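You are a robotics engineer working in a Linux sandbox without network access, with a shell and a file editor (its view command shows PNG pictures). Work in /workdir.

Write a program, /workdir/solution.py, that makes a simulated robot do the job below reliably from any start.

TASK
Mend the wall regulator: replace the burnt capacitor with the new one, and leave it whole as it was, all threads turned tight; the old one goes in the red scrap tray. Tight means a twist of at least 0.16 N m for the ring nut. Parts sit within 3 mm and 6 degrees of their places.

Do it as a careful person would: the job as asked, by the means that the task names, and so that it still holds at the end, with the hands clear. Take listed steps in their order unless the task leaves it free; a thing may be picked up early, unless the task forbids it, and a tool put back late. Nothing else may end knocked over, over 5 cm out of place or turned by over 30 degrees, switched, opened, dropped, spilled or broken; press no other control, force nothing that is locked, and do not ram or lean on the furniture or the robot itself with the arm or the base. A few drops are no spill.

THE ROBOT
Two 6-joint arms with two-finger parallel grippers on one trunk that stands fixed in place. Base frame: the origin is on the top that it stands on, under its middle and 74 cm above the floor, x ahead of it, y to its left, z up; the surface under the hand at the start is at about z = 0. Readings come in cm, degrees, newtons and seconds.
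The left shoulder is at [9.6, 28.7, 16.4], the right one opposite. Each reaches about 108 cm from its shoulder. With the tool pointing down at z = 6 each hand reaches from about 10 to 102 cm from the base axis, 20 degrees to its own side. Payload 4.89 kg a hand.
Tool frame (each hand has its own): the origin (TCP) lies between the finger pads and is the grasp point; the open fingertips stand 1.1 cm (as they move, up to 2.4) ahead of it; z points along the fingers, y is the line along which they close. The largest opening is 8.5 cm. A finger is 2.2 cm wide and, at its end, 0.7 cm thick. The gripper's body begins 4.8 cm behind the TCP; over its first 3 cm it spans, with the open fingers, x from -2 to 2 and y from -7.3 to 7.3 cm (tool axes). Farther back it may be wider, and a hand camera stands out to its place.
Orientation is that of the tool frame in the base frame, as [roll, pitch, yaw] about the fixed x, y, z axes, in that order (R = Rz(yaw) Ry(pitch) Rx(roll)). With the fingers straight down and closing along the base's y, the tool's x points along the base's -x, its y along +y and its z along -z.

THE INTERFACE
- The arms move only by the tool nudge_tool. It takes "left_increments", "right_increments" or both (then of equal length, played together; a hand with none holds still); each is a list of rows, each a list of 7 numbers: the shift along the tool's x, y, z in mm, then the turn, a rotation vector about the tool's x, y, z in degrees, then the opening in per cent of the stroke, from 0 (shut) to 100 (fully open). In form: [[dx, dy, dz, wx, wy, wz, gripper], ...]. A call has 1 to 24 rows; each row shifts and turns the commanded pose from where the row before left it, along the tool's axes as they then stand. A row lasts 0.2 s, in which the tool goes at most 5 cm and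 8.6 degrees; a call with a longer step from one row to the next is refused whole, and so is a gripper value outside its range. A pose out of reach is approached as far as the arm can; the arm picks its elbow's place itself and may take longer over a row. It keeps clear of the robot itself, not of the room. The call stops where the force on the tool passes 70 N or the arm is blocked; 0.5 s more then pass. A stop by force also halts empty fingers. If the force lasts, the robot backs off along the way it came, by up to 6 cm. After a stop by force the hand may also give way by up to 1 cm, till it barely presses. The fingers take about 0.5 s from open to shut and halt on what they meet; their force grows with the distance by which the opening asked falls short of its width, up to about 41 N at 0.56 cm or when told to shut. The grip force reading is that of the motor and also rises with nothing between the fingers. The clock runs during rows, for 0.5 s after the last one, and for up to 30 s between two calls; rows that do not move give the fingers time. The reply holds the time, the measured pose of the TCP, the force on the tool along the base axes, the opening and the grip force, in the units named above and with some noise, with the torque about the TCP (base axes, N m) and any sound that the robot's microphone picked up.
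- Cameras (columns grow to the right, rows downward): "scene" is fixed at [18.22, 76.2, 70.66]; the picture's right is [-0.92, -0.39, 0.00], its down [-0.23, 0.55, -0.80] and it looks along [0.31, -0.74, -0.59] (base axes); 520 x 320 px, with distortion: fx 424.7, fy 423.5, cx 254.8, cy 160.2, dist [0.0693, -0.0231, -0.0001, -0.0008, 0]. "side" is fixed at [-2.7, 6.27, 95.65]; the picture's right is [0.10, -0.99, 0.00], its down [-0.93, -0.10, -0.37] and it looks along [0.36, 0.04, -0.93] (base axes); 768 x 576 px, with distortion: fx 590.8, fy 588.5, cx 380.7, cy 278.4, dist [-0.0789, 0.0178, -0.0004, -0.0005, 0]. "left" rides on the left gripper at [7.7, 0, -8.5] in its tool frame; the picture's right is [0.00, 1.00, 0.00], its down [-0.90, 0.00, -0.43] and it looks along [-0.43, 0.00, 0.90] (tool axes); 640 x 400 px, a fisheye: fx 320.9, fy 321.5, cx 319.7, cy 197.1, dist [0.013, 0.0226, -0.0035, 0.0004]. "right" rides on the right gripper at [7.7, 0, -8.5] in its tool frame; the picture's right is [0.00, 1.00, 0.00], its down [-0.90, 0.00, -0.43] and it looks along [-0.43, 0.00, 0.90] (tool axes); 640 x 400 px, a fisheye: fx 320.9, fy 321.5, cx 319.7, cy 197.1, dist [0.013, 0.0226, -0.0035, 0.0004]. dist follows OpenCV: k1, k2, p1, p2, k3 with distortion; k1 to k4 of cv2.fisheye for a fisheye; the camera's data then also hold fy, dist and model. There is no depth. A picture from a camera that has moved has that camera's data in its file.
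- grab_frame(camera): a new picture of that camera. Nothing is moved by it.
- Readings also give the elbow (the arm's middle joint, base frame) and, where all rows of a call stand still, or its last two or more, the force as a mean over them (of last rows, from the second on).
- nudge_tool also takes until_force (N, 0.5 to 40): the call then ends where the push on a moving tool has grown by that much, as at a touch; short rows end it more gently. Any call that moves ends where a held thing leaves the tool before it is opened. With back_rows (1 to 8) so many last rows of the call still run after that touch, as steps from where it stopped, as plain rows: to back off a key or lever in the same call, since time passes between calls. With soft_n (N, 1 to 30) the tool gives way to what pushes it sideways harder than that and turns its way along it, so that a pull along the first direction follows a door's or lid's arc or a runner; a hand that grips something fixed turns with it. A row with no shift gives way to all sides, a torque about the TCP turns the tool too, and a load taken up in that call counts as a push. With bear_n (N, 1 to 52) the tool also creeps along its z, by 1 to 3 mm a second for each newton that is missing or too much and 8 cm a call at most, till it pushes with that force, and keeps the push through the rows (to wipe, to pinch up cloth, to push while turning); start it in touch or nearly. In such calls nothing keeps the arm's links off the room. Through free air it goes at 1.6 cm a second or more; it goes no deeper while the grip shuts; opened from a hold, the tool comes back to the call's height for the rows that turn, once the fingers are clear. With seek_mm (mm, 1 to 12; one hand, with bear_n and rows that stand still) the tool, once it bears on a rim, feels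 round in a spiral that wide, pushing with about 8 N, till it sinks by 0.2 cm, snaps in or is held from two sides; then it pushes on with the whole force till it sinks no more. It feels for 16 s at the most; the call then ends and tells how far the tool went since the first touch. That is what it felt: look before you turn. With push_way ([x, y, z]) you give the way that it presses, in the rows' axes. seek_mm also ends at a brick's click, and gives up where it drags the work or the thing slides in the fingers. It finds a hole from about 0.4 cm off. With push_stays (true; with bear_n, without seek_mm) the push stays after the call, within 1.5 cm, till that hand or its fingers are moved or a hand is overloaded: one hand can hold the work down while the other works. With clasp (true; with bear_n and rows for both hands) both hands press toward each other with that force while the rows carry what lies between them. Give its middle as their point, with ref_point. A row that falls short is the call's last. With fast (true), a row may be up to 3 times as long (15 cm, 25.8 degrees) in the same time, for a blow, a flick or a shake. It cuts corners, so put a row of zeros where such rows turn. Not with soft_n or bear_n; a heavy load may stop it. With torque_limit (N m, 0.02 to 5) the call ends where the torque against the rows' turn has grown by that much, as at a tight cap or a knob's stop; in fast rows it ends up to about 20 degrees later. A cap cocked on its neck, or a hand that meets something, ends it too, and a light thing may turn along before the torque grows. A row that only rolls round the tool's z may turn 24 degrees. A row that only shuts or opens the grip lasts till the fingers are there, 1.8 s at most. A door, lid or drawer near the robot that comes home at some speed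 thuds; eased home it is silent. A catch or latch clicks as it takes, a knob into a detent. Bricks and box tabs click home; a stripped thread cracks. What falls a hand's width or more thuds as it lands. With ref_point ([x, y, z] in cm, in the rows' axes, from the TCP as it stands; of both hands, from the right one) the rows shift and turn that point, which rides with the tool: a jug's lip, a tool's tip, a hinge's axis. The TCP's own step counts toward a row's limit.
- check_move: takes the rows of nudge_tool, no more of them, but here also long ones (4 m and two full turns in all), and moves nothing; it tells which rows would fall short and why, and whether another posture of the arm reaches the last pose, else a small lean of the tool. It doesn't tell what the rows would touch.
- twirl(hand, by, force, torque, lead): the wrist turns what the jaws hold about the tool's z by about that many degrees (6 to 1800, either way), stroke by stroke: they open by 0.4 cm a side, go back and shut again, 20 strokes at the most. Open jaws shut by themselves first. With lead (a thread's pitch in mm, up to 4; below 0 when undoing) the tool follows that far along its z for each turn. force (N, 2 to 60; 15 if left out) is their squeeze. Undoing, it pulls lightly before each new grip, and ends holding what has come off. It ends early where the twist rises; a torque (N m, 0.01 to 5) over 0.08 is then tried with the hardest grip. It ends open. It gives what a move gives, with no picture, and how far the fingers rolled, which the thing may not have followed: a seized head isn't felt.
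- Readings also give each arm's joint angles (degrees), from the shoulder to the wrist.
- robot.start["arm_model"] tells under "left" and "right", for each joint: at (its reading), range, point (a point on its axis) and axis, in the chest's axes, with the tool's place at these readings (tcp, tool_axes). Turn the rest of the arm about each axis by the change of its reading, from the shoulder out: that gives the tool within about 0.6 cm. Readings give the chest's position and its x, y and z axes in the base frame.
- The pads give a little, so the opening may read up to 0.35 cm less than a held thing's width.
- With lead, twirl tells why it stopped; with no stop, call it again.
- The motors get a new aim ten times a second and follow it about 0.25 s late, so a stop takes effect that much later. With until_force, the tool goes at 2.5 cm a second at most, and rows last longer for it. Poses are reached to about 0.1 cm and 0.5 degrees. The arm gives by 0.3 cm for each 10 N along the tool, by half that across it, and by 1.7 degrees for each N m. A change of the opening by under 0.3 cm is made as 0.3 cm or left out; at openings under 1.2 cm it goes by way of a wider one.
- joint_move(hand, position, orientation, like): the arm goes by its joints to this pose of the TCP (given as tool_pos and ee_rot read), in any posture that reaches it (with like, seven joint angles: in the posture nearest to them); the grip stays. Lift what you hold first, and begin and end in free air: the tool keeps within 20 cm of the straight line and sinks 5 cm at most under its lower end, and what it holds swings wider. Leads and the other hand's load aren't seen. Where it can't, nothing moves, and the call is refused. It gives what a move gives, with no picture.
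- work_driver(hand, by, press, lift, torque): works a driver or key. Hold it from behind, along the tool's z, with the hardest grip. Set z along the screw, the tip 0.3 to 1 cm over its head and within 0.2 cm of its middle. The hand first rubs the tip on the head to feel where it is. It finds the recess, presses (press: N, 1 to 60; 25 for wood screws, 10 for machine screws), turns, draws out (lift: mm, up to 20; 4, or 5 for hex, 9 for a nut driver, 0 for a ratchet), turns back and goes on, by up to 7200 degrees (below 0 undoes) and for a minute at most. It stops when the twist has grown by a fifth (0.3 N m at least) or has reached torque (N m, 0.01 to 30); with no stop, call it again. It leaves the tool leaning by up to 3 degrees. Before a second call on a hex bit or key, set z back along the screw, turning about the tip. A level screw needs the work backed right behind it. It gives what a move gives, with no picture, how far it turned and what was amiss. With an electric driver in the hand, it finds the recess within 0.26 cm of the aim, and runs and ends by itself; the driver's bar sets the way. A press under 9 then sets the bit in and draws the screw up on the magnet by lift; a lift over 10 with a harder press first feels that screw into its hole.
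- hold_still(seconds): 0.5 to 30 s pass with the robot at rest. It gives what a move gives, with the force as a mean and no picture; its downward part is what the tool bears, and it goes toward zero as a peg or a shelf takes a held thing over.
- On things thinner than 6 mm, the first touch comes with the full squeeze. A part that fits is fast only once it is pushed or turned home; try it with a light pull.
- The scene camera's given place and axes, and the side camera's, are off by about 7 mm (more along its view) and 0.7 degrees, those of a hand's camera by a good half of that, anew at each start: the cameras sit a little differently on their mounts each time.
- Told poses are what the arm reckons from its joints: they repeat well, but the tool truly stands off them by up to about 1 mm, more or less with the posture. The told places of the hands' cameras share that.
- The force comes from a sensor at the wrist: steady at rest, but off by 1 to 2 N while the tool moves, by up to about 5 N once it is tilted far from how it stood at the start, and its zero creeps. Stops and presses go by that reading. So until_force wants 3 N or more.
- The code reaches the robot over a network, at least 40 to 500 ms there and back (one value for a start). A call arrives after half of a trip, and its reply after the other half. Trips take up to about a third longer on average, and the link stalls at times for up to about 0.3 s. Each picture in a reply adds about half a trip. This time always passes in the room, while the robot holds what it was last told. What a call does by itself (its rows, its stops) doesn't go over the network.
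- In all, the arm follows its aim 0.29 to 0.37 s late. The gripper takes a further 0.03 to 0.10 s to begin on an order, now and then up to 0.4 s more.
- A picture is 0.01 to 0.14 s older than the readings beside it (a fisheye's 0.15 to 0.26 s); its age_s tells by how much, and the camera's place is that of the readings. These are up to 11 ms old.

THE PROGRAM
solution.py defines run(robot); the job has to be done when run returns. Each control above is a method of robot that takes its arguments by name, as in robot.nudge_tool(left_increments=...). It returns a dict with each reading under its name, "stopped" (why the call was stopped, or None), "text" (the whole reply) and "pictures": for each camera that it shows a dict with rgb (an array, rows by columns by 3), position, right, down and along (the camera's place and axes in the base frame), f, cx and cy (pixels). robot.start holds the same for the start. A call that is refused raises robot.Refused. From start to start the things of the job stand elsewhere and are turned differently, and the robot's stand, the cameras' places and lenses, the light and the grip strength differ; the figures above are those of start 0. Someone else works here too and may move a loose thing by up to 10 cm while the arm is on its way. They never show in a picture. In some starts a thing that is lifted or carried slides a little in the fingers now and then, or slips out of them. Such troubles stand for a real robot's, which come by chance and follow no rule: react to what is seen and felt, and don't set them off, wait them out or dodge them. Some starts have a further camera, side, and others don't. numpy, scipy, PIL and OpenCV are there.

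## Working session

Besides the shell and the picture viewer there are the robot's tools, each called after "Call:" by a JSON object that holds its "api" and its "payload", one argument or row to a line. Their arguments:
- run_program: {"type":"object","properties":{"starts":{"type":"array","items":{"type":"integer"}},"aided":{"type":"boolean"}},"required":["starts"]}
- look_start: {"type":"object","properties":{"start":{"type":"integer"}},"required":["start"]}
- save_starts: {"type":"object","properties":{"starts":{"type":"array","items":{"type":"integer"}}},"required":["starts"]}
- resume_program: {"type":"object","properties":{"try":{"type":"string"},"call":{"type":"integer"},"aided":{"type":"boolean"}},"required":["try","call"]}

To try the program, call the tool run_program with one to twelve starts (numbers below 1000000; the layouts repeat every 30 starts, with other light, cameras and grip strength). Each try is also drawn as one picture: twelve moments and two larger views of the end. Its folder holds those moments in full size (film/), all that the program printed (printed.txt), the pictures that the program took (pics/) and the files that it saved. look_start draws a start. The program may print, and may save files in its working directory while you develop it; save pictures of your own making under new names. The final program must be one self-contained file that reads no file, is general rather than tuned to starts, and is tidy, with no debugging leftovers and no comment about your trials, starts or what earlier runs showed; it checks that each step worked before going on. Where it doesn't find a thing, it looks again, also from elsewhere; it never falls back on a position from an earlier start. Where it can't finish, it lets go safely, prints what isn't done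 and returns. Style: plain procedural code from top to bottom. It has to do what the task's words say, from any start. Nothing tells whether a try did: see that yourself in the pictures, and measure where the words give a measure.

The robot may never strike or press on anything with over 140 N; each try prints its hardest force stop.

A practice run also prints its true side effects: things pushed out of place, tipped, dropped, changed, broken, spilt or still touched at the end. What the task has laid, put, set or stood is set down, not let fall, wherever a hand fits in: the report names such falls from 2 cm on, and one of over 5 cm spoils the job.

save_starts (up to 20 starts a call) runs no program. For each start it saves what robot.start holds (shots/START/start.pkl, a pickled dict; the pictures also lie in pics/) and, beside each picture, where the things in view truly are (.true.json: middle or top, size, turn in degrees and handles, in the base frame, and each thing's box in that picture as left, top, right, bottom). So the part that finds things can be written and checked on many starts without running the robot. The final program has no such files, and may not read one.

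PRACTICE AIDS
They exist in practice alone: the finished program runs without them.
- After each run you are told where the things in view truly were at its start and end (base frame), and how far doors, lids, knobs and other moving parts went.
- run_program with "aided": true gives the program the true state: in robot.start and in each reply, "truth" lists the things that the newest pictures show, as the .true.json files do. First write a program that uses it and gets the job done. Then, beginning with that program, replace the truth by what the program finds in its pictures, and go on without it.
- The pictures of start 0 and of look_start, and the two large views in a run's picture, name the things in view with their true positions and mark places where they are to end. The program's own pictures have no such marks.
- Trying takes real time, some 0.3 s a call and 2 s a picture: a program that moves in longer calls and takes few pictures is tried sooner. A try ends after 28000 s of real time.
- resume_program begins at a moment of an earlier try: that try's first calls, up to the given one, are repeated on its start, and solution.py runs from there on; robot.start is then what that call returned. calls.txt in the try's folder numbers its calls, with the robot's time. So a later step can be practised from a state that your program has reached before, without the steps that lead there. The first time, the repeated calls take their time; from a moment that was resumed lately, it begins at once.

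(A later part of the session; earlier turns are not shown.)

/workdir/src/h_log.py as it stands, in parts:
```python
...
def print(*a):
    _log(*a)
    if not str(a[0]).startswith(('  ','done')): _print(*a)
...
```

View /workdir/v/t.png

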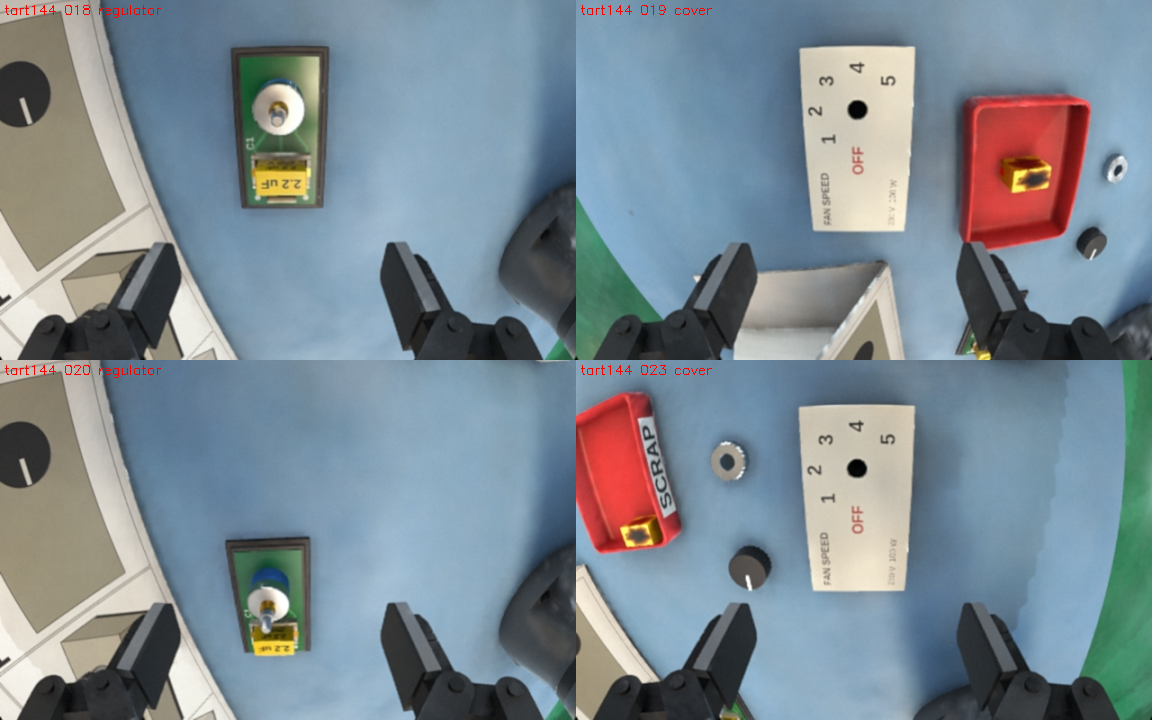

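```bash
cd /workdir && cat > tsl.py <<'EOF'
import glob,re,ast,sys
for f in sorted(glob.glob('runs/0*/log.txt')):
    if f<'runs/'+(sys.argv[1] if len(sys.argv)>1 else '030'): continue
    out=[]; w=None
    for l in open(f):
        m=re.match(r'\s+t(\d+) . (\S+) n\d+ (\[.*?\]) F .* w ([\d.]+)',l)
        if m and m[2].startswith(('feel_down<set_down','feel_down<insert')) and 'STOP' in l:
            p=ast.literal_eval(m[3]); w=float(m[4])
            exp={'knob':[2.72,7.4],'nut':[2.7,7.05],'cover':[3.5,3.9],'cap':[3.55,3.95,4.35]}['cover' if w>5 else 'knob' if w>2.8 else 'nut' if w>2.3 else 'cap']
            e=min((p[2]-x for x in exp),key=abs)
            if abs(e)>.17 and abs(p[4])<5: out.append(f"t{m[1]} {m[2][10:16]} w{w:.1f} z{p[2]:.2f} {e:+.2f}")
    if out: print(f[5:17],'; '.join(out))
EOF
python tsl.py
```

```text
030_start62/ t233 set_do w5.9 z4.21 +0.31; t264 set_do w3.0 z3.96 +1.24
031_start29/ t261 set_do w3.0 z3.89 +1.17; t296 insert w1.6 z4.97 +0.62; t410 insert w2.6 z7.23 +0.18
031_start63/ t270 set_do w3.0 z3.88 +1.16; t327 insert w3.0 z4.84 +2.12
031_start64/ t232 set_do w3.0 z3.92 +1.20
031_start70/ t252 set_do w3.0 z3.97 +1.25; t335 insert w3.0 z4.84 +2.12; t370 insert w5.9 z5.23 +1.33
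032_start60/ t384 set_do w5.9 z3.21 -0.29; t452 set_do w2.2 z3.26 -0.29; t632 insert w3.0 z4.86 +2.14
033_start60/ t683 set_do w5.9 z2.76 -0.74
034_start60/ t683 set_do w5.9 z2.76 -0.74; t912 set_do w2.6 z2.51 -0.19
036_start60/ t686 set_do w5.9 z2.75 -0.75; t763 insert w5.9 z4.30 +0.40; t909 set_do w2.5 z2.34 -0.36; t1377 set_do w3.0 z3.14 +0.42; t1436 insert w3.0 z8.21 +0.81
045_start92/ t242 set_do w6.6 z3.31 -0.19
046_start92/ t242 set_do w5.9 z2.58 -0.92
047_start92/ t249 set_do w5.9 z2.73 -0.77
048_start92/ t253 set_do w5.9 z2.78 -0.72
049_start92/ t323 set_do w3.1 z3.93 +1.21; t371 set_do w3.0 z3.46 +0.74; t398 insert w3.0 z4.24 +1.52; t453 set_do w5.9 z2.89 -0.61
050_start126 t328 set_do w3.0 z3.93 +1.21; t733 insert w3.0 z8.21 +0.81
050_start128 t274 set_do w3.0 z3.88 +1.16; t305 insert w1.6 z4.84 +0.49
050_start134 t261 set_do w3.0 z3.93 +1.21; t290 insert w1.6 z4.87 +0.52
050_start140 t232 set_do w3.0 z3.88 +1.16; t263 insert w1.6 z4.84 +0.49
050_start143 t260 set_do w3.0 z3.84 +1.12; t289 insert w1.6 z5.25 +0.90
050_start144 t286 set_do w3.0 z3.97 +1.25; t328 insert w3.0 z4.30 +1.58; t377 insert w5.9 z8.80 +4.90; t410 set_do w5.9 z4.58 +0.68
```

```bash
cd /workdir && cat mk.sh && wc -l src/*.py && cat src/a_head.py
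```

```text
#!/bin/bash
# mk.sh [extra parts]: build solution.py
cd /workdir/src && cat a_head.py b_vision.py c_plan.py d_steps.py "$@" > ../solution.py && python -m py_compile ../solution.py && echo built
  471 src/a_head.py
  337 src/b_vision.py
  186 src/c_plan.py
  505 src/d_steps.py
   69 src/h_log.py
   33 src/h_truth.py
   19 src/x_cover.py
   18 src/x_drop.py
   10 src/x_go.py
   33 src/x_probe.py
    4 src/x_survey.py
    7 src/x_t1.py
 1692 total
"""Mend the wall regulator: exchange its burnt capacitor and leave it whole.

Lengths are in cm and angles in degrees, in the robot's base frame.
A thing's place is (x, y, z of its underside, yaw); the regulator's yaw points from its middle
to its shaft. A hand's pose is (x, y, z, yaw, tilt): the hand's camera lies towards the yaw,
the fingers close across it, and the tilt leans the hand's body over to the camera's side.
"""
from itertools import chain, islice, product

import cv2
import numpy as np
from scipy import ndimage, optimize
from scipy.spatial.transform import Rotation

UP = np.array([0.0, 0.0, 1.0])
SIDE = {"left": 1, "right": -1}
OTHER = {"left": "right", "right": "left"}
REST = {hand: np.array([46.0, 28.6 * side, 46, 180, 0]) for hand, side in SIDE.items()}
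OVERVIEW = {"left": np.array([31.0, 20, 35, 180, -25]), "right": np.array([31.0, -10, 35, 180, -25])}
HOVER = 10.5      # at this height of the TCP the fingers clear everything that lies on the bench
STROKE = 8.53     # the jaws' full opening
FINGER_DEPTH = 4.8     # from the TCP to the palm

SIZE = {"regulator": (11.1, 5.9, 3.5), "cover": (11.1, 5.9, 3.1), "tray": (11.0, 9.0, 2.5),
        "knob": (3.0, 3.0, 1.6), "nut": (2.6, 2.6, 0.9),
        "new capacitor": (1.6, 3.0, 2.2), "burnt capacitor": (1.6, 3.0, 2.2)}
# The sizes of parts that lie on a side; a quarter turn about the second axis stands them on a face again.
TOPPLED = {"knob": [(1.6, 3.0, 3.0)],
           "new capacitor": [(2.2, 3.0, 1.6), (2.2, 1.6, 3.0)],
           "burnt capacitor": [(2.2, 3.0, 1.6), (2.2, 1.6, 3.0)]}
ASKEW = (11.1, 6.3, 6.0)      # the room that the cover takes up when it hangs aslant on the shaft
SMALL_PARTS = ("knob", "nut", "new capacitor", "burnt capacitor")
# Where a part sits in the regulator: how far along it from its middle, and how high.
SEAT = {"knob": (2.2, 4.6), "nut": (2.2, 3.5), "cover": (0.0, 0.4),
        "new capacitor": (-2.2, 0.8), "burnt capacitor": (-2.2, 0.8)}
# How far above a thing's underside the fingertips end when they hold it.
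TIP_HEIGHT = {"regulator": 1.5, "cover": 1.5, "knob": 0.3, "nut": 0.25,
              "new capacitor": 1.1, "burnt capacitor": 1.1}
COLOUR = {"regulator": "pale", "cover": "pale", "tray": "red", "knob": "dark", "nut": "pale",
          "new capacitor": "yellow", "burnt capacitor": "yellow"}
LIT_FROM_ABOVE = ("pale", "yellow")     # of things in these colours only the top face is traced
# Spots, from the middle of the print on the new capacitor, that are blank while the opposite ones are inked.
PRINT_BLANKS = np.array([[0.0, -0.6], [-0.15, -0.6], [-0.15, -0.45], [-0.2, 0.3], [-0.15, 1.05], [0.25, 1.0]])
MOUNT_STIFFNESS = np.array([3, 3, 3, 6, 6, 6])      # pixels of misfit per cm and per degree of a camera's correction
NUT_BORE = 1.1
SHAFT_TOP = 5.6
THREAD_LENGTH = 0.9
THREAD_PITCH = 0.15
SWING = 84        # the hand rolls this far to either side in one stroke on the nut
TIGHT = 0.27      # N m on the ring nut
ROLL_TILTS = range(-55, 36, 15)     # the hand leans through these to turn a part over

CELL = 0.5        # the bench map's cell
CORNER = np.array([-4.0, -50.0])
GRID = CORNER + CELL * np.stack(np.mgrid[0:140, 0:210], axis=-1)

job = {}          # the robot, its last reading, the bench map, the hands' roles, the regulator's own place
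places = {}       # where each loose thing lies
fitted = set()    # the parts that are in the regulator now
fallen = set()    # the things that got away and have not been put right yet
lying = {}        # the present size of each part that is not upright
aims = {}         # the TCP and the tool axes that each hand was last told
jaws = {}         # the opening that each hand was last told
held = {}         # the thing that each hand carries
mounts = {}       # corrections to the hand cameras' told places


class Mishap(Exception):
    """A step did not work; it can be tried again."""


# ---------------------------------------------------------------- geometry

def wrap(angle, period=360):
    return (angle + period / 2) % period - period / 2


def turned(points, yaw):
    """Points turned about the vertical."""
    cos, sin = np.cos(np.radians(yaw)), np.sin(np.radians(yaw))
    points = np.array(points, float)
    points[..., :2] = points[..., :2] @ np.array([[cos, sin], [-sin, cos]])
    return points


def along(place, distance, height):
    """The place that lies so far along a thing from its middle, at this height."""
    return np.array([*(place[:2] + turned([distance, 0], place[3])), height, place[3]])


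def seat_of(part):
    return along(places["regulator"], *SEAT[part])


def at_height(pose, height):
    return np.array([pose[0], pose[1], height, *pose[3:]])


def size_of(name):
    return lying.get(name, SIZE[name])


def is_near(place, other):
    return np.linalg.norm(place[:2] - other[:2]) < 2 and abs(wrap(place[3] - other[3])) < 10


def gap_to(name, points):
    """How far points of the bench are from a thing's footprint."""
    local = turned(np.asarray(points)[..., :2] - places[name][:2], -places[name][3])
    return np.linalg.norm(np.maximum(np.abs(local) - np.array(size_of(name)[:2]) / 2, 0), axis=-1)


def top_of(name):
    if name == "regulator":
        return SEAT["knob"][1] + SIZE["knob"][2] if "knob" in fitted else SHAFT_TOP
    return places[name][2] + size_of(name)[2]


def cells(points):
    """Index into the bench map for these points."""
    index = np.rint((np.asarray(points)[..., :2] - CORNER) / CELL).astype(int)
    index = np.clip(index, 0, np.array(GRID.shape[:2]) - 1)
    return index[..., 0], index[..., 1]


def room_without(name):
    """Map of the distance to the nearest thing on the bench other than this one."""
    room = ndimage.distance_transform_edt(job["bare"]) * CELL
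    for other in places:
        if other != name:
            room = np.minimum(room, gap_to(other, GRID))
    return room


def tool_axes(pose):
    cos, sin = np.cos(np.radians(pose[3:5])), np.sin(np.radians(pose[3:5]))
    return np.array([[cos[0] * cos[1], sin[0], -cos[0] * sin[1]],
                     [sin[0] * cos[1], -cos[0], -sin[0] * sin[1]],
                     [-sin[1], 0, -cos[1]]])


def tip_reach(width):
    """How far the fingertips stand ahead of the TCP at this opening."""
    return np.interp(width, [2.6, 3.0, 5.9, STROKE], [2.4, 2.37, 1.93, 1.1])


def grasp_width(name, turn):
    return size_of(name)[1 if turn % 180 == 0 else 0]


def grasp_pose(name, place, turn, tilt):
    """The pose that holds a thing at this place, the hand turned against it and tilted so."""
    pose = np.array([0.0, 0.0, 0.0, place[3] + turn, tilt])
    lean = np.radians(abs(tilt))
    tips = max(lying[name][2] / 4, lying[name][2] - FINGER_DEPTH) if name in lying else TIP_HEIGHT[name]
    if name == "regulator" and "nut" not in fitted:
        tips = 0.2
    pads = max(tips + 0.6, 0.2 + 0.6 * np.cos(lean) + 1.1 * np.sin(lean))
    pose[:3] = place[:3] + pads * UP - (tip_reach(grasp_width(name, turn)) - 0.6) * tool_axes(pose)[:, 2]
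    return pose


def steadying_pose(place, part):
    """The pose that pinches the regulator from its far end while the other hand works on a part."""
    return np.array([*along(place, 1.2 if part == "knob" else -3.6, 2.7)[:3], place[3] + 180, 38])


# ---------------------------------------------------------------- the arms' shape and their ways

# Balls that cover a hand, in its tool axes: fingers, knuckles, camera, palm and the last link.
HAND_BALLS = np.array([[0, 3.5, 0, 1.8], [0, -3.5, 0, 1.8], [0, 4.5, -6, 2.8], [0, -4.5, -6, 2.8],
                       [7.7, 0, -8.5, 2.5], [0, 0, -8.5, 3.8], [0, 0, -13, 4.0], [0, 0, -18.5, 4.0],
                       [0, 0, -24.2, 4.5]])
CAMERA_BALL = 4
MAST_BALLS = np.array([[0, 0, 1, 6.5], [0, 0, 6, 6.5]] + [[0, 0, z, 2.8] for z in range(12, 70, 3)])


def arm_heading(hand, pose):
    """The direction of the arm's plane, and the distance from its foot to its wrist."""
    reach = (pose[:3] - 24.2 * tool_axes(pose)[:, 2])[:2] - [6, 42 * SIDE[hand]]
    span = np.hypot(*reach)
    return np.degrees(np.arctan2(reach[1], reach[0]) + SIDE[hand] * np.arcsin(min(1, 13.4 / span))), span


def arm_shape(hand, pose):
    """Balls (x, y, z, radius) over the arm from its fingers to its foot, and how far its joints can still go."""
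    axes = tool_axes(pose)
    heading, span = arm_heading(hand, pose)
    ahead, across = turned([[1, 0, 0], [0, 1, 0]], heading)
    inward = -SIDE[hand] * across
    balls = np.column_stack([pose[:3] + HAND_BALLS[:, :3] @ axes.T, HAND_BALLS[:, 3]])
    back = np.cross(across, axes[:, 2])
    back /= np.linalg.norm(back)
    wrist = balls[-1, :3] + 10 * back
    forearm = wrist - 12.7 * inward
    hip = np.array([6, 42 * SIDE[hand], 16.4])
    out, rise = (forearm - hip) @ ahead, forearm[2] - hip[2]
    length = np.hypot(out, rise)
    slope = np.arctan2(rise, out) + np.arccos(np.clip((42.5 ** 2 + length ** 2 - 39.2 ** 2) / (85 * length), -1, 1))
    upper = 42.5 * (np.cos(slope) * ahead + np.sin(slope) * UP)
    links = [[*wrist, 4.5]]
    links += [[*(forearm + share * (hip + upper - forearm)), 4.5] for share in (0, 0.2, 0.4, 0.6, 0.8, 1)]
    links += [[*(hip + 13.8 * inward + share * upper), radius]
              for share, radius in ((1, 6.5), (0.8, 6), (0.6, 6), (0.4, 7), (0.2, 8.5), (0, 9.5))]
    links += [[*hip, 9.5], [*(hip - 12 * UP), 9.5]]
    roll = np.degrees(np.arccos(np.clip(back @ axes[:, 0], -1, 1)))
    return np.vstack([balls, links]), min(span - 18, length - 15.8, 79 - length, (168 - roll) / 3)


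def gaps(balls, others):
    return np.linalg.norm(balls[:, None, :3] - others[:, :3], axis=2) - balls[:, 3:] - others[:, 3]


def clearance(hand, pose, partner, hands_meet=False):
    """The least room that the arm has to its limits, the robot, the other arm's balls and tall things."""
    balls, slack = arm_shape(hand, pose)
    between = gaps(balls[:-2], partner)
    if hands_meet:
        between[:8, :8] = np.inf
    front = balls[:13]
    layer = np.clip(np.rint(front[:, 2]).astype(int), 0, job["tall"].shape[2] - 1)
    tall = job["tall"][(*cells(front), layer)] - front[:, 3] - 1.2
    return min(slack, between.min(), tall.min(), 62 - front[:, 0].max(),
               gaps(balls[:7], balls[-5:]).min(), gaps(balls[:-3], MAST_BALLS).min())


def headroom(pose, name):
    """The least room between the hand's body and the things other than this one."""
    balls = pose[:3] + HAND_BALLS[2:, :3] @ tool_axes(pose).T
    return min((np.hypot(gap_to(other, balls), np.maximum(balls[:, 2] - top_of(other), 0)) - HAND_BALLS[2:, 3]).min()
               for other in places if other != name)


def room_at(hand, pose, name, partner, hands_meet=False):
    """The least room that an arm has when it holds a thing in this pose, and on its way down to it."""
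    stages = pose, at_height(pose, HOVER)
    return min(headroom(pose, name), *(clearance(hand, stage, partner, hands_meet) for stage in stages))


def partner_of(hand):
    """The other arm's balls: where it steadies the regulator, else at rest."""
    other = OTHER[hand]
    return arm_shape(other, pose_of(other) if job["steadying"] == other else REST[other])[0]


def unwound(hand, pose):
    """The pose with its yaw counted from the last joint's stop, so that turning never crosses the stop."""
    heading = arm_heading(hand, pose)[0]
    return np.array([*pose[:3], heading + (pose[3] - heading) % 360, pose[4]])


def subdivide(corners, step, turn=8):
    """Poses along straight legs, at most so far and so many degrees apart."""
    poses = []
    for start, end in zip(corners, corners[1:]):
        count = np.ceil(max(np.linalg.norm(end[:3] - start[:3]) / step, np.linalg.norm(end[3:] - start[3:]) / turn))
        poses += [start + (end - start) * share for share in np.arange(1, count + 1) / max(count, 1)]
    return poses


def route(hand, start, goal, floor):
    """Corners of the clearest simple way that keeps the TCP above the floor, and its clearance."""
    partner = arm_shape(OTHER[hand], pose_of(OTHER[hand]))[0]
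    start, goal = unwound(hand, start), unwound(hand, goal)
    first, last = at_height(start, max(start[2], floor)), at_height(goal, max(goal[2], floor))
    top = max(first[2], last[2])
    ways = [[first, last], [at_height(first, top), at_height(last, top)]]
    for height in (min(first[2], last[2]), top, max(top, 35)):
        for x, y in ((first[0], first[1]), (last[0], last[1]), (24, 0), (20, 8), (20, -8), (32, 12), (32, -12)):
            middle = [np.array([x, y, height, *pose[3:]]) for pose in (first, last)]
            ways.append([first, at_height(first, max(first[2], height)), *middle,
                         at_height(last, max(last[2], height)), last])
    best, lowest_cost = None, np.inf
    for way in ways:
        way, least, cost = [start, *way, goal], np.inf, 0.0
        for pose in subdivide(way, 3, 15):
            room = clearance(hand, pose, partner)
            least, cost = min(least, room), cost + max(0.0, 0.2 - room) ** 2
            if cost >= lowest_cost:
                break
        else:
            best, lowest_cost = (way, least), cost - 0.02
    return best


# ---------------------------------------------------------------- moving

def reading(hand, name):
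    return job["reading"][f"{hand}_{name}"]


def measured(hand):
    axes = Rotation.from_euler("xyz", reading(hand, "ee_rot"), degrees=True).as_matrix()
    return np.array(reading(hand, "tool_pos"), float), axes


def pose_of(hand, aimed=False):
    tcp, axes = aims[hand] if aimed else measured(hand)
    angles = np.degrees([np.arctan2(axes[0, 1], -axes[1, 1]), np.arctan2(-axes[2, 0], -axes[2, 2])])
    return unwound(hand, np.array([*tcp, *angles]))


def row(hand, shift=(0, 0, 0), turn=(0, 0, 0)):
    return [float(value) for value in (*np.multiply(shift, 10), *turn, min(100, 100 * jaws[hand] / STROKE))]


def rows_through(hand, poses):
    tcp, axes = aims[hand]
    rows = []
    for pose in poses:
        turn = Rotation.from_matrix(axes.T @ tool_axes(pose)).as_rotvec(degrees=True)
        rows.append(row(hand, axes.T @ (pose[:3] - tcp), turn))
        tcp, axes = pose[:3], tool_axes(pose)
    return rows


def within_reach(hand, corners):
    """Whether the robot itself finds every leg of this way possible."""
    rows = rows_through(hand, subdivide(corners, 100, 90))
    return len(rows) <= 24 and "fall short" not in job["robot"].check_move(**{hand + "_increments": rows})["text"]


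def follow_aim(hand, rows, cut_short):
    """Keep track of the commanded pose, which the arm follows only to within its joints' friction."""
    tcp, axes = aims[hand]
    for step in np.array(rows):
        tcp, axes = tcp + axes @ step[:3] / 10, axes @ Rotation.from_rotvec(step[3:6], degrees=True).as_matrix()
    real_tcp, real_axes = measured(hand)
    lag, twist = real_tcp - tcp, Rotation.from_matrix(axes.T @ real_axes).as_rotvec(degrees=True)
    if cut_short or np.linalg.norm(lag) > 0.3 or np.linalg.norm(twist) > 2:
        share = 1
    else:
        share = 0.3 if np.linalg.norm(tcp - aims[hand][0]) > 2 else 0
    aims[hand] = tcp + share * lag, axes @ Rotation.from_rotvec(share * twist, degrees=True).as_matrix()


def nudge(hand, rows, **options):
    """Play rows. Returns the reply; a lost load or an unforeseen stop is a mishap."""
    reply = job["reading"]
    for batch in (rows[first:first + 24] for first in range(0, len(rows), 24)):
        reply = job["reading"] = job["robot"].nudge_tool(**{hand + "_increments": batch}, **options)
        follow_aim(hand, batch, reply["stopped"] or "bear_n" in options)
        job["snapped"] |= "heard: snap" in reply["text"]
        if hand in held and ("left the tool" in reply["text"] or reading(hand, "gripper_width") < 1):
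            name = held.pop(hand)
            places[name] = np.array([*pose_of(hand)[:2], 0, pose_of(hand)[3] - job["grasp"][0]])
            fallen.add(name)
            raise Mishap(f"the {name} slipped out of the {hand} hand")
        if "out of reach" in reply["text"] or (reply["stopped"] and not options):
            raise Mishap(f"the {hand} hand fell short: {reply['stopped'] or 'out of reach'}")
        if reply["stopped"]:
            break
    return reply


def glide(hand, corners, step=4.5, settle=0, **options):
    poses = subdivide([pose_of(hand, aimed=True)] + [unwound(hand, corner) for corner in corners], step)
    return nudge(hand, rows_through(hand, poses) + [row(hand)] * settle, **options)


def feel_down(hand, goal, gentle=0.0):
    """Go to the goal, its last stretch more slowly; stop and return True at a touch."""
    above = at_height(goal, min(goal[2] + gentle, max(pose_of(hand)[2], goal[2])))
    poses = subdivide([pose_of(hand), unwound(hand, above)], 1.0, 4)
    poses += subdivide([unwound(hand, above), unwound(hand, goal)], 0.2)
    return bool(nudge(hand, rows_through(hand, poses), until_force=5)["stopped"])


def set_jaws(hand, width):
    jaws[hand] = min(width, STROKE)
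    nudge(hand, [row(hand)])
    return reading(hand, "gripper_width")


def pinch(hand, width, what):
    if abs(set_jaws(hand, 0) - width) > 0.25 + width / 25:
        raise Mishap(f"the fingers did not close on the {what}")


def rest(hand):
    if np.linalg.norm(pose_of(hand)[:3] - REST[hand][:3]) > 1:
        glide(hand, route(hand, pose_of(hand), REST[hand], HOVER)[0][1:])


def make_way_for(hand):
    if job["steadying"] != OTHER[hand]:
        rest(OTHER[hand])


def travel(hand, goal, settle=0):
    """Move the empty hand over everything to a pose in free air."""
    make_way_for(hand)
    way, room = route(hand, pose_of(hand), goal, HOVER)
    if room < -2:
        raise Mishap(f"there is no clear way for the {hand} hand")
    glide(hand, way[1:], settle=settle)


def close_on(hand, pose, width, what, spare=1.6):
    """Bring the open fingers down round something of this width and shut them on it."""
    jaws[hand] = min(width + spare, STROKE)
    travel(hand, at_height(pose, max(HOVER, pose[2] + 2)))
    if feel_down(hand, pose) and pose_of(hand)[2] > pose[2] + 0.3:
        raise Mishap(f"the fingers met something above the {what}")
    pinch(hand, width, what)


def let_go(hand, spare=1.6):
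    """Open the fingers a little and draw them straight up."""
    held.pop(hand, None)
    if job["steadying"] == hand:
        rest(OTHER[hand])
        job["steadying"] = None
    if jaws[hand] == 0:
        set_jaws(hand, reading(hand, "gripper_width") + spare)
    if pose_of(hand)[2] < HOVER - 0.5:
        glide(hand, [at_height(pose_of(hand), HOVER)], step=2)


def lift_off(hand, name, grasp):
    """Note that a thing is in the hand now."""
    held[hand], job["grasp"] = name, grasp
    job["source"] = places.pop(name, None)
    fitted.discard(name)


def put_back(hand):
    """Let go of a thing that has not left its place."""
    name = held[hand]
    if job["source"] is None or (name in SEAT and np.linalg.norm((job["source"] - seat_of(name))[:2]) < 0.4):
        fitted.add(name)
    else:
        places[name] = job["source"]
    let_go(hand, spare=1.0)


def carry(hand, goal):
    """Carry the held thing to just above the goal, no higher than the things on the way ask for."""
    name = held[hand]
    flat = grasp_pose(name, np.zeros(4), *job["grasp"])[2]
    start = pose_of(hand)
    way = route(hand, at_height(start, flat + 1), at_height(goal, flat + 1), flat + 1)[0]
    poses = np.array([way[0]] + subdivide(way, 1.5))
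    radius = max(np.hypot(*size_of(name)[:2]) / 2, grasp_width(name, job["grasp"][0]) / 2 + 1.5)
    floor = np.full(len(poses), flat + 0.8)
    for other in places:
        over = gap_to(other, poses) < radius + 2.5 + abs(goal[4]) / 15
        floor[over] = np.maximum(floor[over], flat + places[other][2] + size_of(other)[2] + 0.8)
    if name != "regulator":
        over = np.linalg.norm(poses[:, :2] - seat_of("knob")[:2], axis=1) < radius + 1.2
        floor[ndimage.binary_dilation(over)] = flat + top_of("regulator") + 0.8
    poses[:, 2] = np.maximum(poses[:, 2], floor)
    poses[0, 2], poses[-1, 2] = max(poses[0, 2], start[2] + 0.8), max(poses[-1, 2], goal[2] + 0.8)
    glide(hand, [at_height(start, poses[0, 2])], step=1.5, until_force=12)
    if pose_of(hand)[2] < poses[0, 2] - 0.5:
        glide(hand, [start])
        put_back(hand)
        raise Mishap(f"the {name} does not come free")
    glide(hand, poses[1:], step=2)


def set_down(hand, place):
    """Carry the held thing to a place, lower it till it stands, and let go."""
    name = held[hand]
    goal = grasp_pose(name, place, *job["grasp"])
    carry(hand, goal)
    if not feel_down(hand, at_height(goal, goal[2] - 0.5), gentle=1.2):
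        feel_down(hand, at_height(goal, goal[2] - 1.5), gentle=1.0)
    places[name] = np.array(place, float)
    let_go(hand)
```

```bash
cd /workdir && cat src/d_steps.py
```

```text
# ---------------------------------------------------------------- handling things

def take(hand, name, place, grasp):
    close_on(hand, grasp_pose(name, place, *grasp), grasp_width(name, grasp[0]), name,
             spare=1.2 if name in fitted and name != "cover" else 2.0)
    if name == "regulator":
        job.setdefault("home", place)
    lift_off(hand, name, grasp)


def fetch(name, targets, hands, tilts=(0,)):
    """Look at a loose thing and pick it up. Returns the hand and the target, or None if no grasp serves."""
    for _ in range(3):
        plan = plan_grasp(name, places[name], targets(), hands, tilts)
        if not plan:
            return None
        hand, (turn, _), _ = plan
        look(hand, name, places[name][3] + turn)
        plan = plan_grasp(name, places[name], targets(), [hand], tilts)
        if plan:
            take(hand, name, places[name], plan[1])
            return hand, plan[2]
    return None


def bring(name, targets):
    """Bring a loose thing to the first of the targets that a hand can serve."""
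    fetched = fetch(name, targets, [job["worker"], OTHER[job["worker"]]], (0, 20, -20, 35, -35))
    if not fetched:
        raise Mishap(f"no hand can move the {name}")
    set_down(*fetched)


def is_handy(name, place):
    """Whether the working hand can take a part up from here, and the steadying hand stays clear of it."""
    hand, site = job["worker"], places["regulator"]
    partner = arm_shape(OTHER[hand], steadying_pose(site, "nut"))[0]
    if np.linalg.norm(partner[CAMERA_BALL, :2] - place[:2]) < 4 + max(SIZE[name]) / 2:
        return False
    poses = [grasp_pose(name, np.array([*place[:3], site[3]]), turn, 0) for turn in (0, 45, -45)]
    return all(clearance(hand, at_height(pose, height), partner) > 1 for pose in poses for height in (pose[2], HOVER))


def parking(name, yaw):
    """Free and handy places near the regulator."""
    free = free_places(name, [yaw], along(places["regulator"], 5, 0))
    return list(islice((place for place in free if is_handy(name, place)), 20))


def park(hand):
    """Set the held thing down: a part beside the regulator if there is room, else on the nearest free place."""
    name, partner = held[hand], partner_of(hand)
    here = pose_of(hand)[:4] - [0, 0, 0, job["grasp"][0]]
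    yaws = here[3] + np.array([0, 45, -45, 90, -90])
    handy = (place for yaw in yaws if name != "regulator" for place in parking(name, yaw)[:8])
    for place in chain(handy, free_places(name, yaws, here)[:300]):
        if room_at(hand, grasp_pose(name, place, *job["grasp"]), name, partner) > 0.5:
            return set_down(hand, place)
    raise Mishap(f"there is no room to put the {name} down")


def free_hands():
    """Put down what is held and draw both hands up."""
    for hand in (job["worker"], OTHER[job["worker"]]):
        if hand in held:
            park(hand)
        let_go(hand)


def rolling_hand(name, place):
    """A hand that has room to turn a part over at this place, or None."""
    poses = [grasp_pose(name, place, 0, tilt) for tilt in ROLL_TILTS[::3]]
    for hand in (job["worker"], OTHER[job["worker"]]):
        partner = partner_of(hand)
        crosses_stop = np.ptp([unwound(hand, pose)[3] for pose in poses]) > 1
        if not crosses_stop and all(room_at(hand, pose, name, partner) > 0.7 for pose in poses):
            return hand
    return None


def roll_over(name, quarters):
    """Turn a part over on the bench by quarter turns, about the line along which the fingers close."""
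    def spots():
        free = free_places(name, range(0, 360, 30), places[name])
        return list(islice((place for place in free if rolling_hand(name, place)), 30))

    def ways():
        turns = range(0, 360, 30 if size_of(name)[0] == size_of(name)[1] else 180)
        options = [places[name] + [0, 0, 0, turn] for turn in turns]
        roomy = places[name][2] == 0 and spare_room(name, places[name]) > -1
        return [place for place in options if roomy and rolling_hand(name, place)]

    if not ways():
        bring(name, spots)
        look(job["worker"], name, places[name][3])
    if not ways():
        raise Mishap(f"there is no room to turn the {name} over")
    place = ways()[0]
    hand, width = rolling_hand(name, place), grasp_width(name, 0)
    fallen.add(name)
    for quarter in range(quarters):
        length, _, height = size_of(name)
        spot = along(place, np.clip(length / 2 - 1.1, -0.3, 0.2), 0)
        leans = [grasp_pose(name, spot, 0, tilt) for tilt in ROLL_TILTS]
        if quarter == 0:
            close_on(hand, leans[0], width, name)
        else:
            glide(hand, [at_height(pose, pose[2] + 0.3) for pose in leans[::-1]])
            feel_down(hand, leans[0])
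            pinch(hand, width, name)
        lift_off(hand, name, (0, 0))
        grip = tool_axes(leans[0]).T @ (leans[0][:3] - along(place, 0, height / 2)[:3])
        pivot = along(place, 0, np.hypot(length, height) / 2 + 0.8)[:3]
        swing = [np.array([*(pivot + tool_axes(pose) @ grip), *pose[3:]]) for pose in leans]
        glide(hand, swing)
        feel_down(hand, at_height(swing[-1], swing[-1][2] - pivot[2] + length / 2 - 0.3), gentle=1.0)
        places[held.pop(hand)], lying[name] = place, (height, width, length)
        set_jaws(hand, width + 1.2)
    let_go(hand)


def put_right(name):
    """Find a thing that got away; stand a part up and bring it where it is out of the way and handy."""
    hand, parked = job["worker"], name in ("regulator", "tray", "burnt capacitor")
    for _ in range(7):
        look(hand, name, pose_of(hand)[3])
        place = places[name]
        if name == "nut" and np.linalg.norm((place - seat_of(name))[:2]) < 1:      # it has caught on its thread
            del places[name]
            fitted.add(name)
            job["nut raised"] = THREAD_LENGTH
            return fallen.discard(name)
        if name in lying and lying[name] != ASKEW and name != "burnt capacitor":
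            roll_over(name, 2 if lying[name] == SIZE[name] else 1)
        elif parked or (place[2] == 0 and spare_room(name, place) > -2 and is_handy(name, place)):
            return fallen.discard(name)
        else:
            bring(name, lambda: parking(name, places["regulator"][3]))
            parked = True
    raise Mishap(f"the {name} does not stand upright")


def steady(part):
    """Pinch the regulator anew with the other hand, for work on a part, and bear down on it."""
    hand, width = OTHER[job["worker"]], SIZE["regulator"][1]
    pose = steadying_pose(places["regulator"], part)
    if job["steadying"] == hand:
        set_jaws(hand, width + 1.4)
        if feel_down(hand, pose):
            raise Mishap("the fingers met something beside the regulator")
        pinch(hand, width, "regulator")
    else:
        close_on(hand, pose, width, "regulator")
        job["steadying"] = hand
    if part == "nut":
        nudge(hand, [row(hand)] * 3, bear_n=8, push_way=list(tool_axes(pose).T @ -UP), push_stays=True)


def look_at_regulator():
    return look(job["worker"], "regulator", places["regulator"][3])


def steady_for_nut():
    """Hold the regulator down, and see that it lies as the steadying hand took it to."""
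    steady("nut")
    before = places["regulator"]
    look_at_regulator()
    if np.linalg.norm((places["regulator"] - before)[:2]) > 1:
        raise Mishap("the regulator has been moved")


def settle_regulator():
    """Have the regulator where both hands can work on it, seen from close by the working hand."""
    for moves in range(3):
        if "site" in job:
            look_at_regulator()
            if is_near(places["regulator"], job["site"]):
                return
        if is_work_site(places["regulator"], 0 if moves or mounts else 1.5):
            job["worker"] = "right" if wrap(places["regulator"][3]) < 0 else "left"
            if job["worker"] not in mounts:
                calibrate(job["worker"])
            look_at_regulator()
            if is_work_site(places["regulator"], -0.3):
                job["site"] = places["regulator"]
                return
        free_hands()
        bring("regulator", work_sites)
    raise Mishap("there is no place where both hands can work")


def fetch_part(name):
    """Pick a loose part up with the working hand, so that it can go to its seat."""
    for _ in range(2):
        if fetch(name, lambda: [seat_of(name)], [job["worker"]]):
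            if name in lying:
                put_back(job["worker"])
                fallen.add(name)
                raise Mishap(f"the {name} is not upright")
            return
        let_go(OTHER[job["worker"]])
        bring(name, lambda: parking(name, places["regulator"][3]))
        settle_regulator()
    raise Mishap(f"the {name} is out of the working hand's reach")


def insert(hand, above=0.0):
    """Lower the held part till it rests this far above its seat, feeling for the way in where it stops short.

    Returns False if nothing takes the part there."""
    name = held[hand]
    goal = grasp_pose(name, seat_of(name) + [0, 0, above, 0], *job["grasp"])
    carry(hand, goal)
    if not feel_down(hand, at_height(goal, goal[2] - 0.35), gentle=2.2):
        return False
    if pose_of(hand)[2] > goal[2] + 0.2:
        nudge(hand, [row(hand)] * 3, bear_n=10)
    for _ in range(2):
        if pose_of(hand)[2] > goal[2] + 0.45:
            nudge(hand, [row(hand)] * 3, bear_n=8, seek_mm=4)
    if pose_of(hand)[2] > goal[2] + 0.45:
        raise Mishap(f"the {name} stops {pose_of(hand)[2] - goal[2]:.1f} cm above its seat")
    return True


def fit_part(name, above=0.0):
    """Bring a loose part to its seat and draw the hand off it."""
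    hand = job["worker"]
    fetch_part(name)
    if not insert(hand, above):
        raise Mishap(f"the {name} does not meet its seat")
    fitted.add(name)
    let_go(hand, spare=1.0)


def reject(name, fault):
    """Take a badly fitted part for one that has to be found and fitted anew."""
    fitted.discard(name)
    fallen.add(name)
    places[name] = seat_of(name)
    raise Mishap(f"the {name} {fault}")


def press_home(name, spot, force):
    """Press on a fitted part with the shut fingertips, and make sure by touch that its top is at the right height."""
    hand, top = job["worker"], SEAT[name][1] + SIZE[name][2]
    goal = np.array([*along(places["regulator"], spot, top + tip_reach(0))[:3], pose_of(hand)[3], 0])
    set_jaws(hand, 0)
    travel(hand, at_height(goal, max(HOVER, goal[2] + 2)))
    if feel_down(hand, at_height(goal, goal[2] - 0.5), gentle=1.5) and pose_of(hand)[2] < goal[2] + 0.8:
        nudge(hand, [row(hand)] * 8, bear_n=force)
    excess = pose_of(hand)[2] - goal[2]
    glide(hand, [at_height(goal, max(HOVER, goal[2] + 2 + force / 25))], step=2)
    if abs(excess) > 0.22:
        reject(name, f"is {excess:.1f} cm off its height")


def wind(hand, degrees, **options):
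    """Turn the held nut clockwise, following its thread."""
    count = int(np.ceil(abs(degrees) / 24))
    rows = [row(hand, (0, 0, THREAD_PITCH * degrees / 360 / count), (0, 0, degrees / count))] * count
    stopped = nudge(hand, rows, **options)["stopped"]
    if not stopped:
        job["nut raised"] -= THREAD_PITCH * degrees / 360
    return stopped


def nut_pose(turn):
    return grasp_pose("nut", seat_of("nut") + [0, 0, max(job["nut raised"], 0.05), 0], turn, 0)


def regrip_nut(hand, turn):
    """Open the fingers, roll the hand back to this turn against the regulator and grip the nut again."""
    degrees = wrap(pose_of(hand)[3] - places["regulator"][3]) - turn
    count = max(1, int(np.ceil(abs(degrees) / 24)))
    jaws[hand] = SIZE["nut"][0] + 1
    rows = [row(hand)] + [row(hand, turn=(0, 0, degrees / count))] * count
    rows += [row(hand, (0, 0, aims[hand][0][2] - nut_pose(turn)[2]))]
    jaws[hand] = 0
    nudge(hand, rows + [row(hand)])
    if abs(reading(hand, "gripper_width") - SIZE["nut"][0]) > 0.3:
        raise Mishap("the fingers lost the nut")


def draw_nut_tight(hand):
    """Twist the gripped nut up to its torque. Returns whether it took that torque almost at once."""
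    reply = job["reading"] = job["robot"].twirl(hand=hand, by=2 * SWING, force=40, torque=TIGHT, lead=10 * THREAD_PITCH)
    aims[hand], jaws[hand] = measured(hand), reading(hand, "gripper_width")
    job["nut raised"] -= THREAD_PITCH * reply["fingers rolled"] / 360
    return "rose to the torque" in (reply["stopped"] or "") and reply["fingers rolled"] < 15


# ---------------------------------------------------------------- the steps of the job

def pull_knob():
    if "knob" in fitted:
        settle_regulator()
        steady("knob")
        hand = job["worker"]
        take(hand, "knob", along(places["regulator"], SEAT["knob"][0] + 0.15, SEAT["knob"][1]), (0, 20))
        start = pose_of(hand)
        if glide(hand, [at_height(start, start[2] + 3)], step=0.2, until_force=40)["stopped"]:
            if pose_of(hand)[2] < start[2] + 2:
                put_back(hand)
                raise Mishap("the knob does not come off")
        park(hand)


def undo_nut():
    if "nut" in fitted:
        if job["steadying"] is None:
            settle_regulator()
        hand = job["worker"]
        steady_for_nut()
        close_on(hand, nut_pose(-SWING), SIZE["nut"][0], "nut", spare=1.2)
        for _ in range(22):
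            wind(hand, -2 * SWING)
            pose = pose_of(hand)
            if job["nut raised"] > THREAD_LENGTH:
                job["nut raised"] = THREAD_LENGTH + 0.01
                if not glide(hand, [at_height(pose, pose[2] + 1.5)], step=0.15, until_force=5)["stopped"]:
                    lift_off(hand, "nut", (SWING, 0))
                    park(hand)
                    break
                glide(hand, [pose], step=0.2)
            regrip_nut(hand, -SWING)
        else:
            raise Mishap("the nut does not come off")
    free_hands()


def lift_cover():
    if "cover" in fitted:
        settle_regulator()
        take(job["worker"], "cover", seat_of("cover"), (0, 0))
        park(job["worker"])


def tray_spots():
    tray = places["tray"]
    return [along(tray, shift, 0.4) + [0, 0, 0, turn] for shift in (0, 1.2, -1.2) for turn in range(0, 360, 90)]


def scrap_burnt_capacitor():
    name, hands = "burnt capacitor", [job["worker"], OTHER[job["worker"]]]
    plan = plan_grasp(name, seat_of(name) if name in fitted else places[name], tray_spots(), hands, turns=(0, 180))
    hand = plan[0] if plan else job["worker"]
    if name in fitted:
        look(hand, "tray", pose_of(hand)[3])
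        settle_regulator()
        plan = plan_grasp(name, seat_of(name), tray_spots(), hands, turns=(0, 180))
        hand = plan[0] if plan else job["worker"]
        take(hand, name, seat_of(name), plan[1] if plan else (0, 0))
        if plan:
            set_down(hand, plan[2])
        else:
            park(hand)
    for _ in range(3):
        if not notice(look(hand, "tray", pose_of(hand)[3]), name):
            look(hand, name, pose_of(hand)[3])
        if places[name][2] > 0 and gap_to("tray", places[name]) == 0:
            return
        bring(name, tray_spots)
    raise Mishap("the burnt capacitor is not in the tray")


def seat_new_capacitor():
    name = "new capacitor"
    settle_regulator()
    if name not in fitted:
        fit_part(name)
    press_home(name, SEAT[name][0], 20)
    view = look_at_regulator()
    place, _, support = fit_outline(view, "yellow", SIZE[name], seat_of(name))
    if support < 0.4 or np.linalg.norm((place - seat_of(name))[:2]) > 0.35:
        reject(name, "is not in its socket")


def put_cover_on():
    settle_regulator()
    if "cover" not in fitted:
        fit_part("cover")
    press_home("cover", -1, 15)


def start_nut():
    """Set the nut on its thread. One that the thread does not take lies upside down and is turned over."""
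    hand = job["worker"]
    fetch_part("nut")
    job["grasp"] = SWING, 0
    if job["steadying"] is None or not insert(hand, THREAD_LENGTH):
        inverted = job["steadying"] is not None
        park(hand)
        let_go(OTHER[hand])
        if inverted:
            roll_over("nut", 2)
        raise Mishap("the thread does not take the nut")
    fitted.add(held.pop(hand))
    job["nut raised"] = THREAD_LENGTH


def tighten_nut():
    """Run the nut down, then tighten it till it stays tight when the regulator is let go and held anew."""
    settle_regulator()
    steady_for_nut()
    hand = job["worker"]
    if "nut" in fitted:
        close_on(hand, nut_pose(SWING), SIZE["nut"][0], "nut", spare=1.2)
    else:
        start_nut()
    while job["nut raised"] > 0.15 and not wind(hand, 2 * SWING, torque_limit=0.15):
        regrip_nut(hand, SWING)
    tight_in_a_row = 0
    for _ in range(14):
        regrip_nut(hand, SWING)
        tight_in_a_row = tight_in_a_row + 1 if draw_nut_tight(hand) else 0
        if tight_in_a_row == 2:
            break
        steady("nut")
    else:
        raise Mishap("the nut does not come up tight")
    let_go(hand)
    if job["nut raised"] > 0.25:
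        undo_nut()
        raise Mishap("the nut bound before it was down")
    let_go(OTHER[hand])


def push_knob_on():
    settle_regulator()
    hand = job["worker"]
    if "knob" not in fitted:
        job["snapped"] = False
        fit_part("knob", 0.12)
    for _ in range(5):
        askew = knob_skew(look_at_regulator())
        if askew is not None and abs(askew) > 2.5:
            pose = grasp_pose("knob", seat_of("knob") + [0, 0, 0.3, 0], np.clip(askew / 2, -60, 60), 0)
            close_on(hand, pose, SIZE["knob"][0], "knob", spare=1.2)
            glide(hand, [pose_of(hand) - [0, 0, 0, np.clip(askew, -120, 120), 0]])
            let_go(hand, spare=1.0)
        elif job.get("knob pressed") and job["snapped"] and askew is not None:
            return
        else:
            press_home("knob", SEAT["knob"][0], 52)
            job["knob pressed"] = True
    raise Mishap("the knob does not snap home with its pointer at OFF")


def put_regulator_back():
    if "home" in job:
        if not is_near(places["regulator"], job["home"]):
            bring("regulator", lambda: [job["home"]])
        look(job["worker"], "regulator", pose_of(job["worker"])[3])
        if not is_near(places["regulator"], job["home"]):
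            raise Mishap("the regulator is not where it was")


def attempt(title, step):
    """Carry out a step; where it goes wrong, clear up and try again. Returns whether it was done."""
    for failures in range(7):
        try:
            if failures:
                free_hands()
            for name in sorted(fallen.intersection(places)):
                put_right(name)
            step()
            print("done:", title)
            return True
        except (Mishap, job["robot"].Refused) as trouble:
            print(f"{title}: {trouble}")
    return False


def withdraw():
    free_hands()
    for hand in SIDE:
        rest(hand)


def run(robot):
    job.update(robot=robot, reading=robot.start, steadying=None, worker="right", snapped=False)
    job.update({"nut raised": 0.0, "bare": np.ones(GRID.shape[:2], bool), "tall": np.full((*GRID.shape[:2], 1), 99.0)})
    jaws.update(left=STROKE, right=STROKE)
    aims.update({hand: measured(hand) for hand in SIDE})
    fitted.update(("knob", "nut", "cover", "burnt capacitor"))
    steps = [("find the things", survey),
             ("pull the knob off", pull_knob),
             ("undo the ring nut", undo_nut),
             ("lift the cover off", lift_cover),
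             ("put the burnt capacitor in the tray", scrap_burnt_capacitor),
             ("seat the new capacitor", seat_new_capacitor),
             ("put the cover on", put_cover_on),
             ("tighten the ring nut", tighten_nut),
             ("push the knob on", push_knob_on),
             ("put the regulator back", put_regulator_back),
             ("make sure of the scrap", scrap_burnt_capacitor)]
    for number, (title, step) in enumerate(steps):
        if not attempt(title, step):
            print("not done:", "; ".join(title for title, _ in steps[number:]))
            break
    fallen.clear()
    if not attempt("draw the hands clear", withdraw):
        print("not done: draw the hands clear")
```

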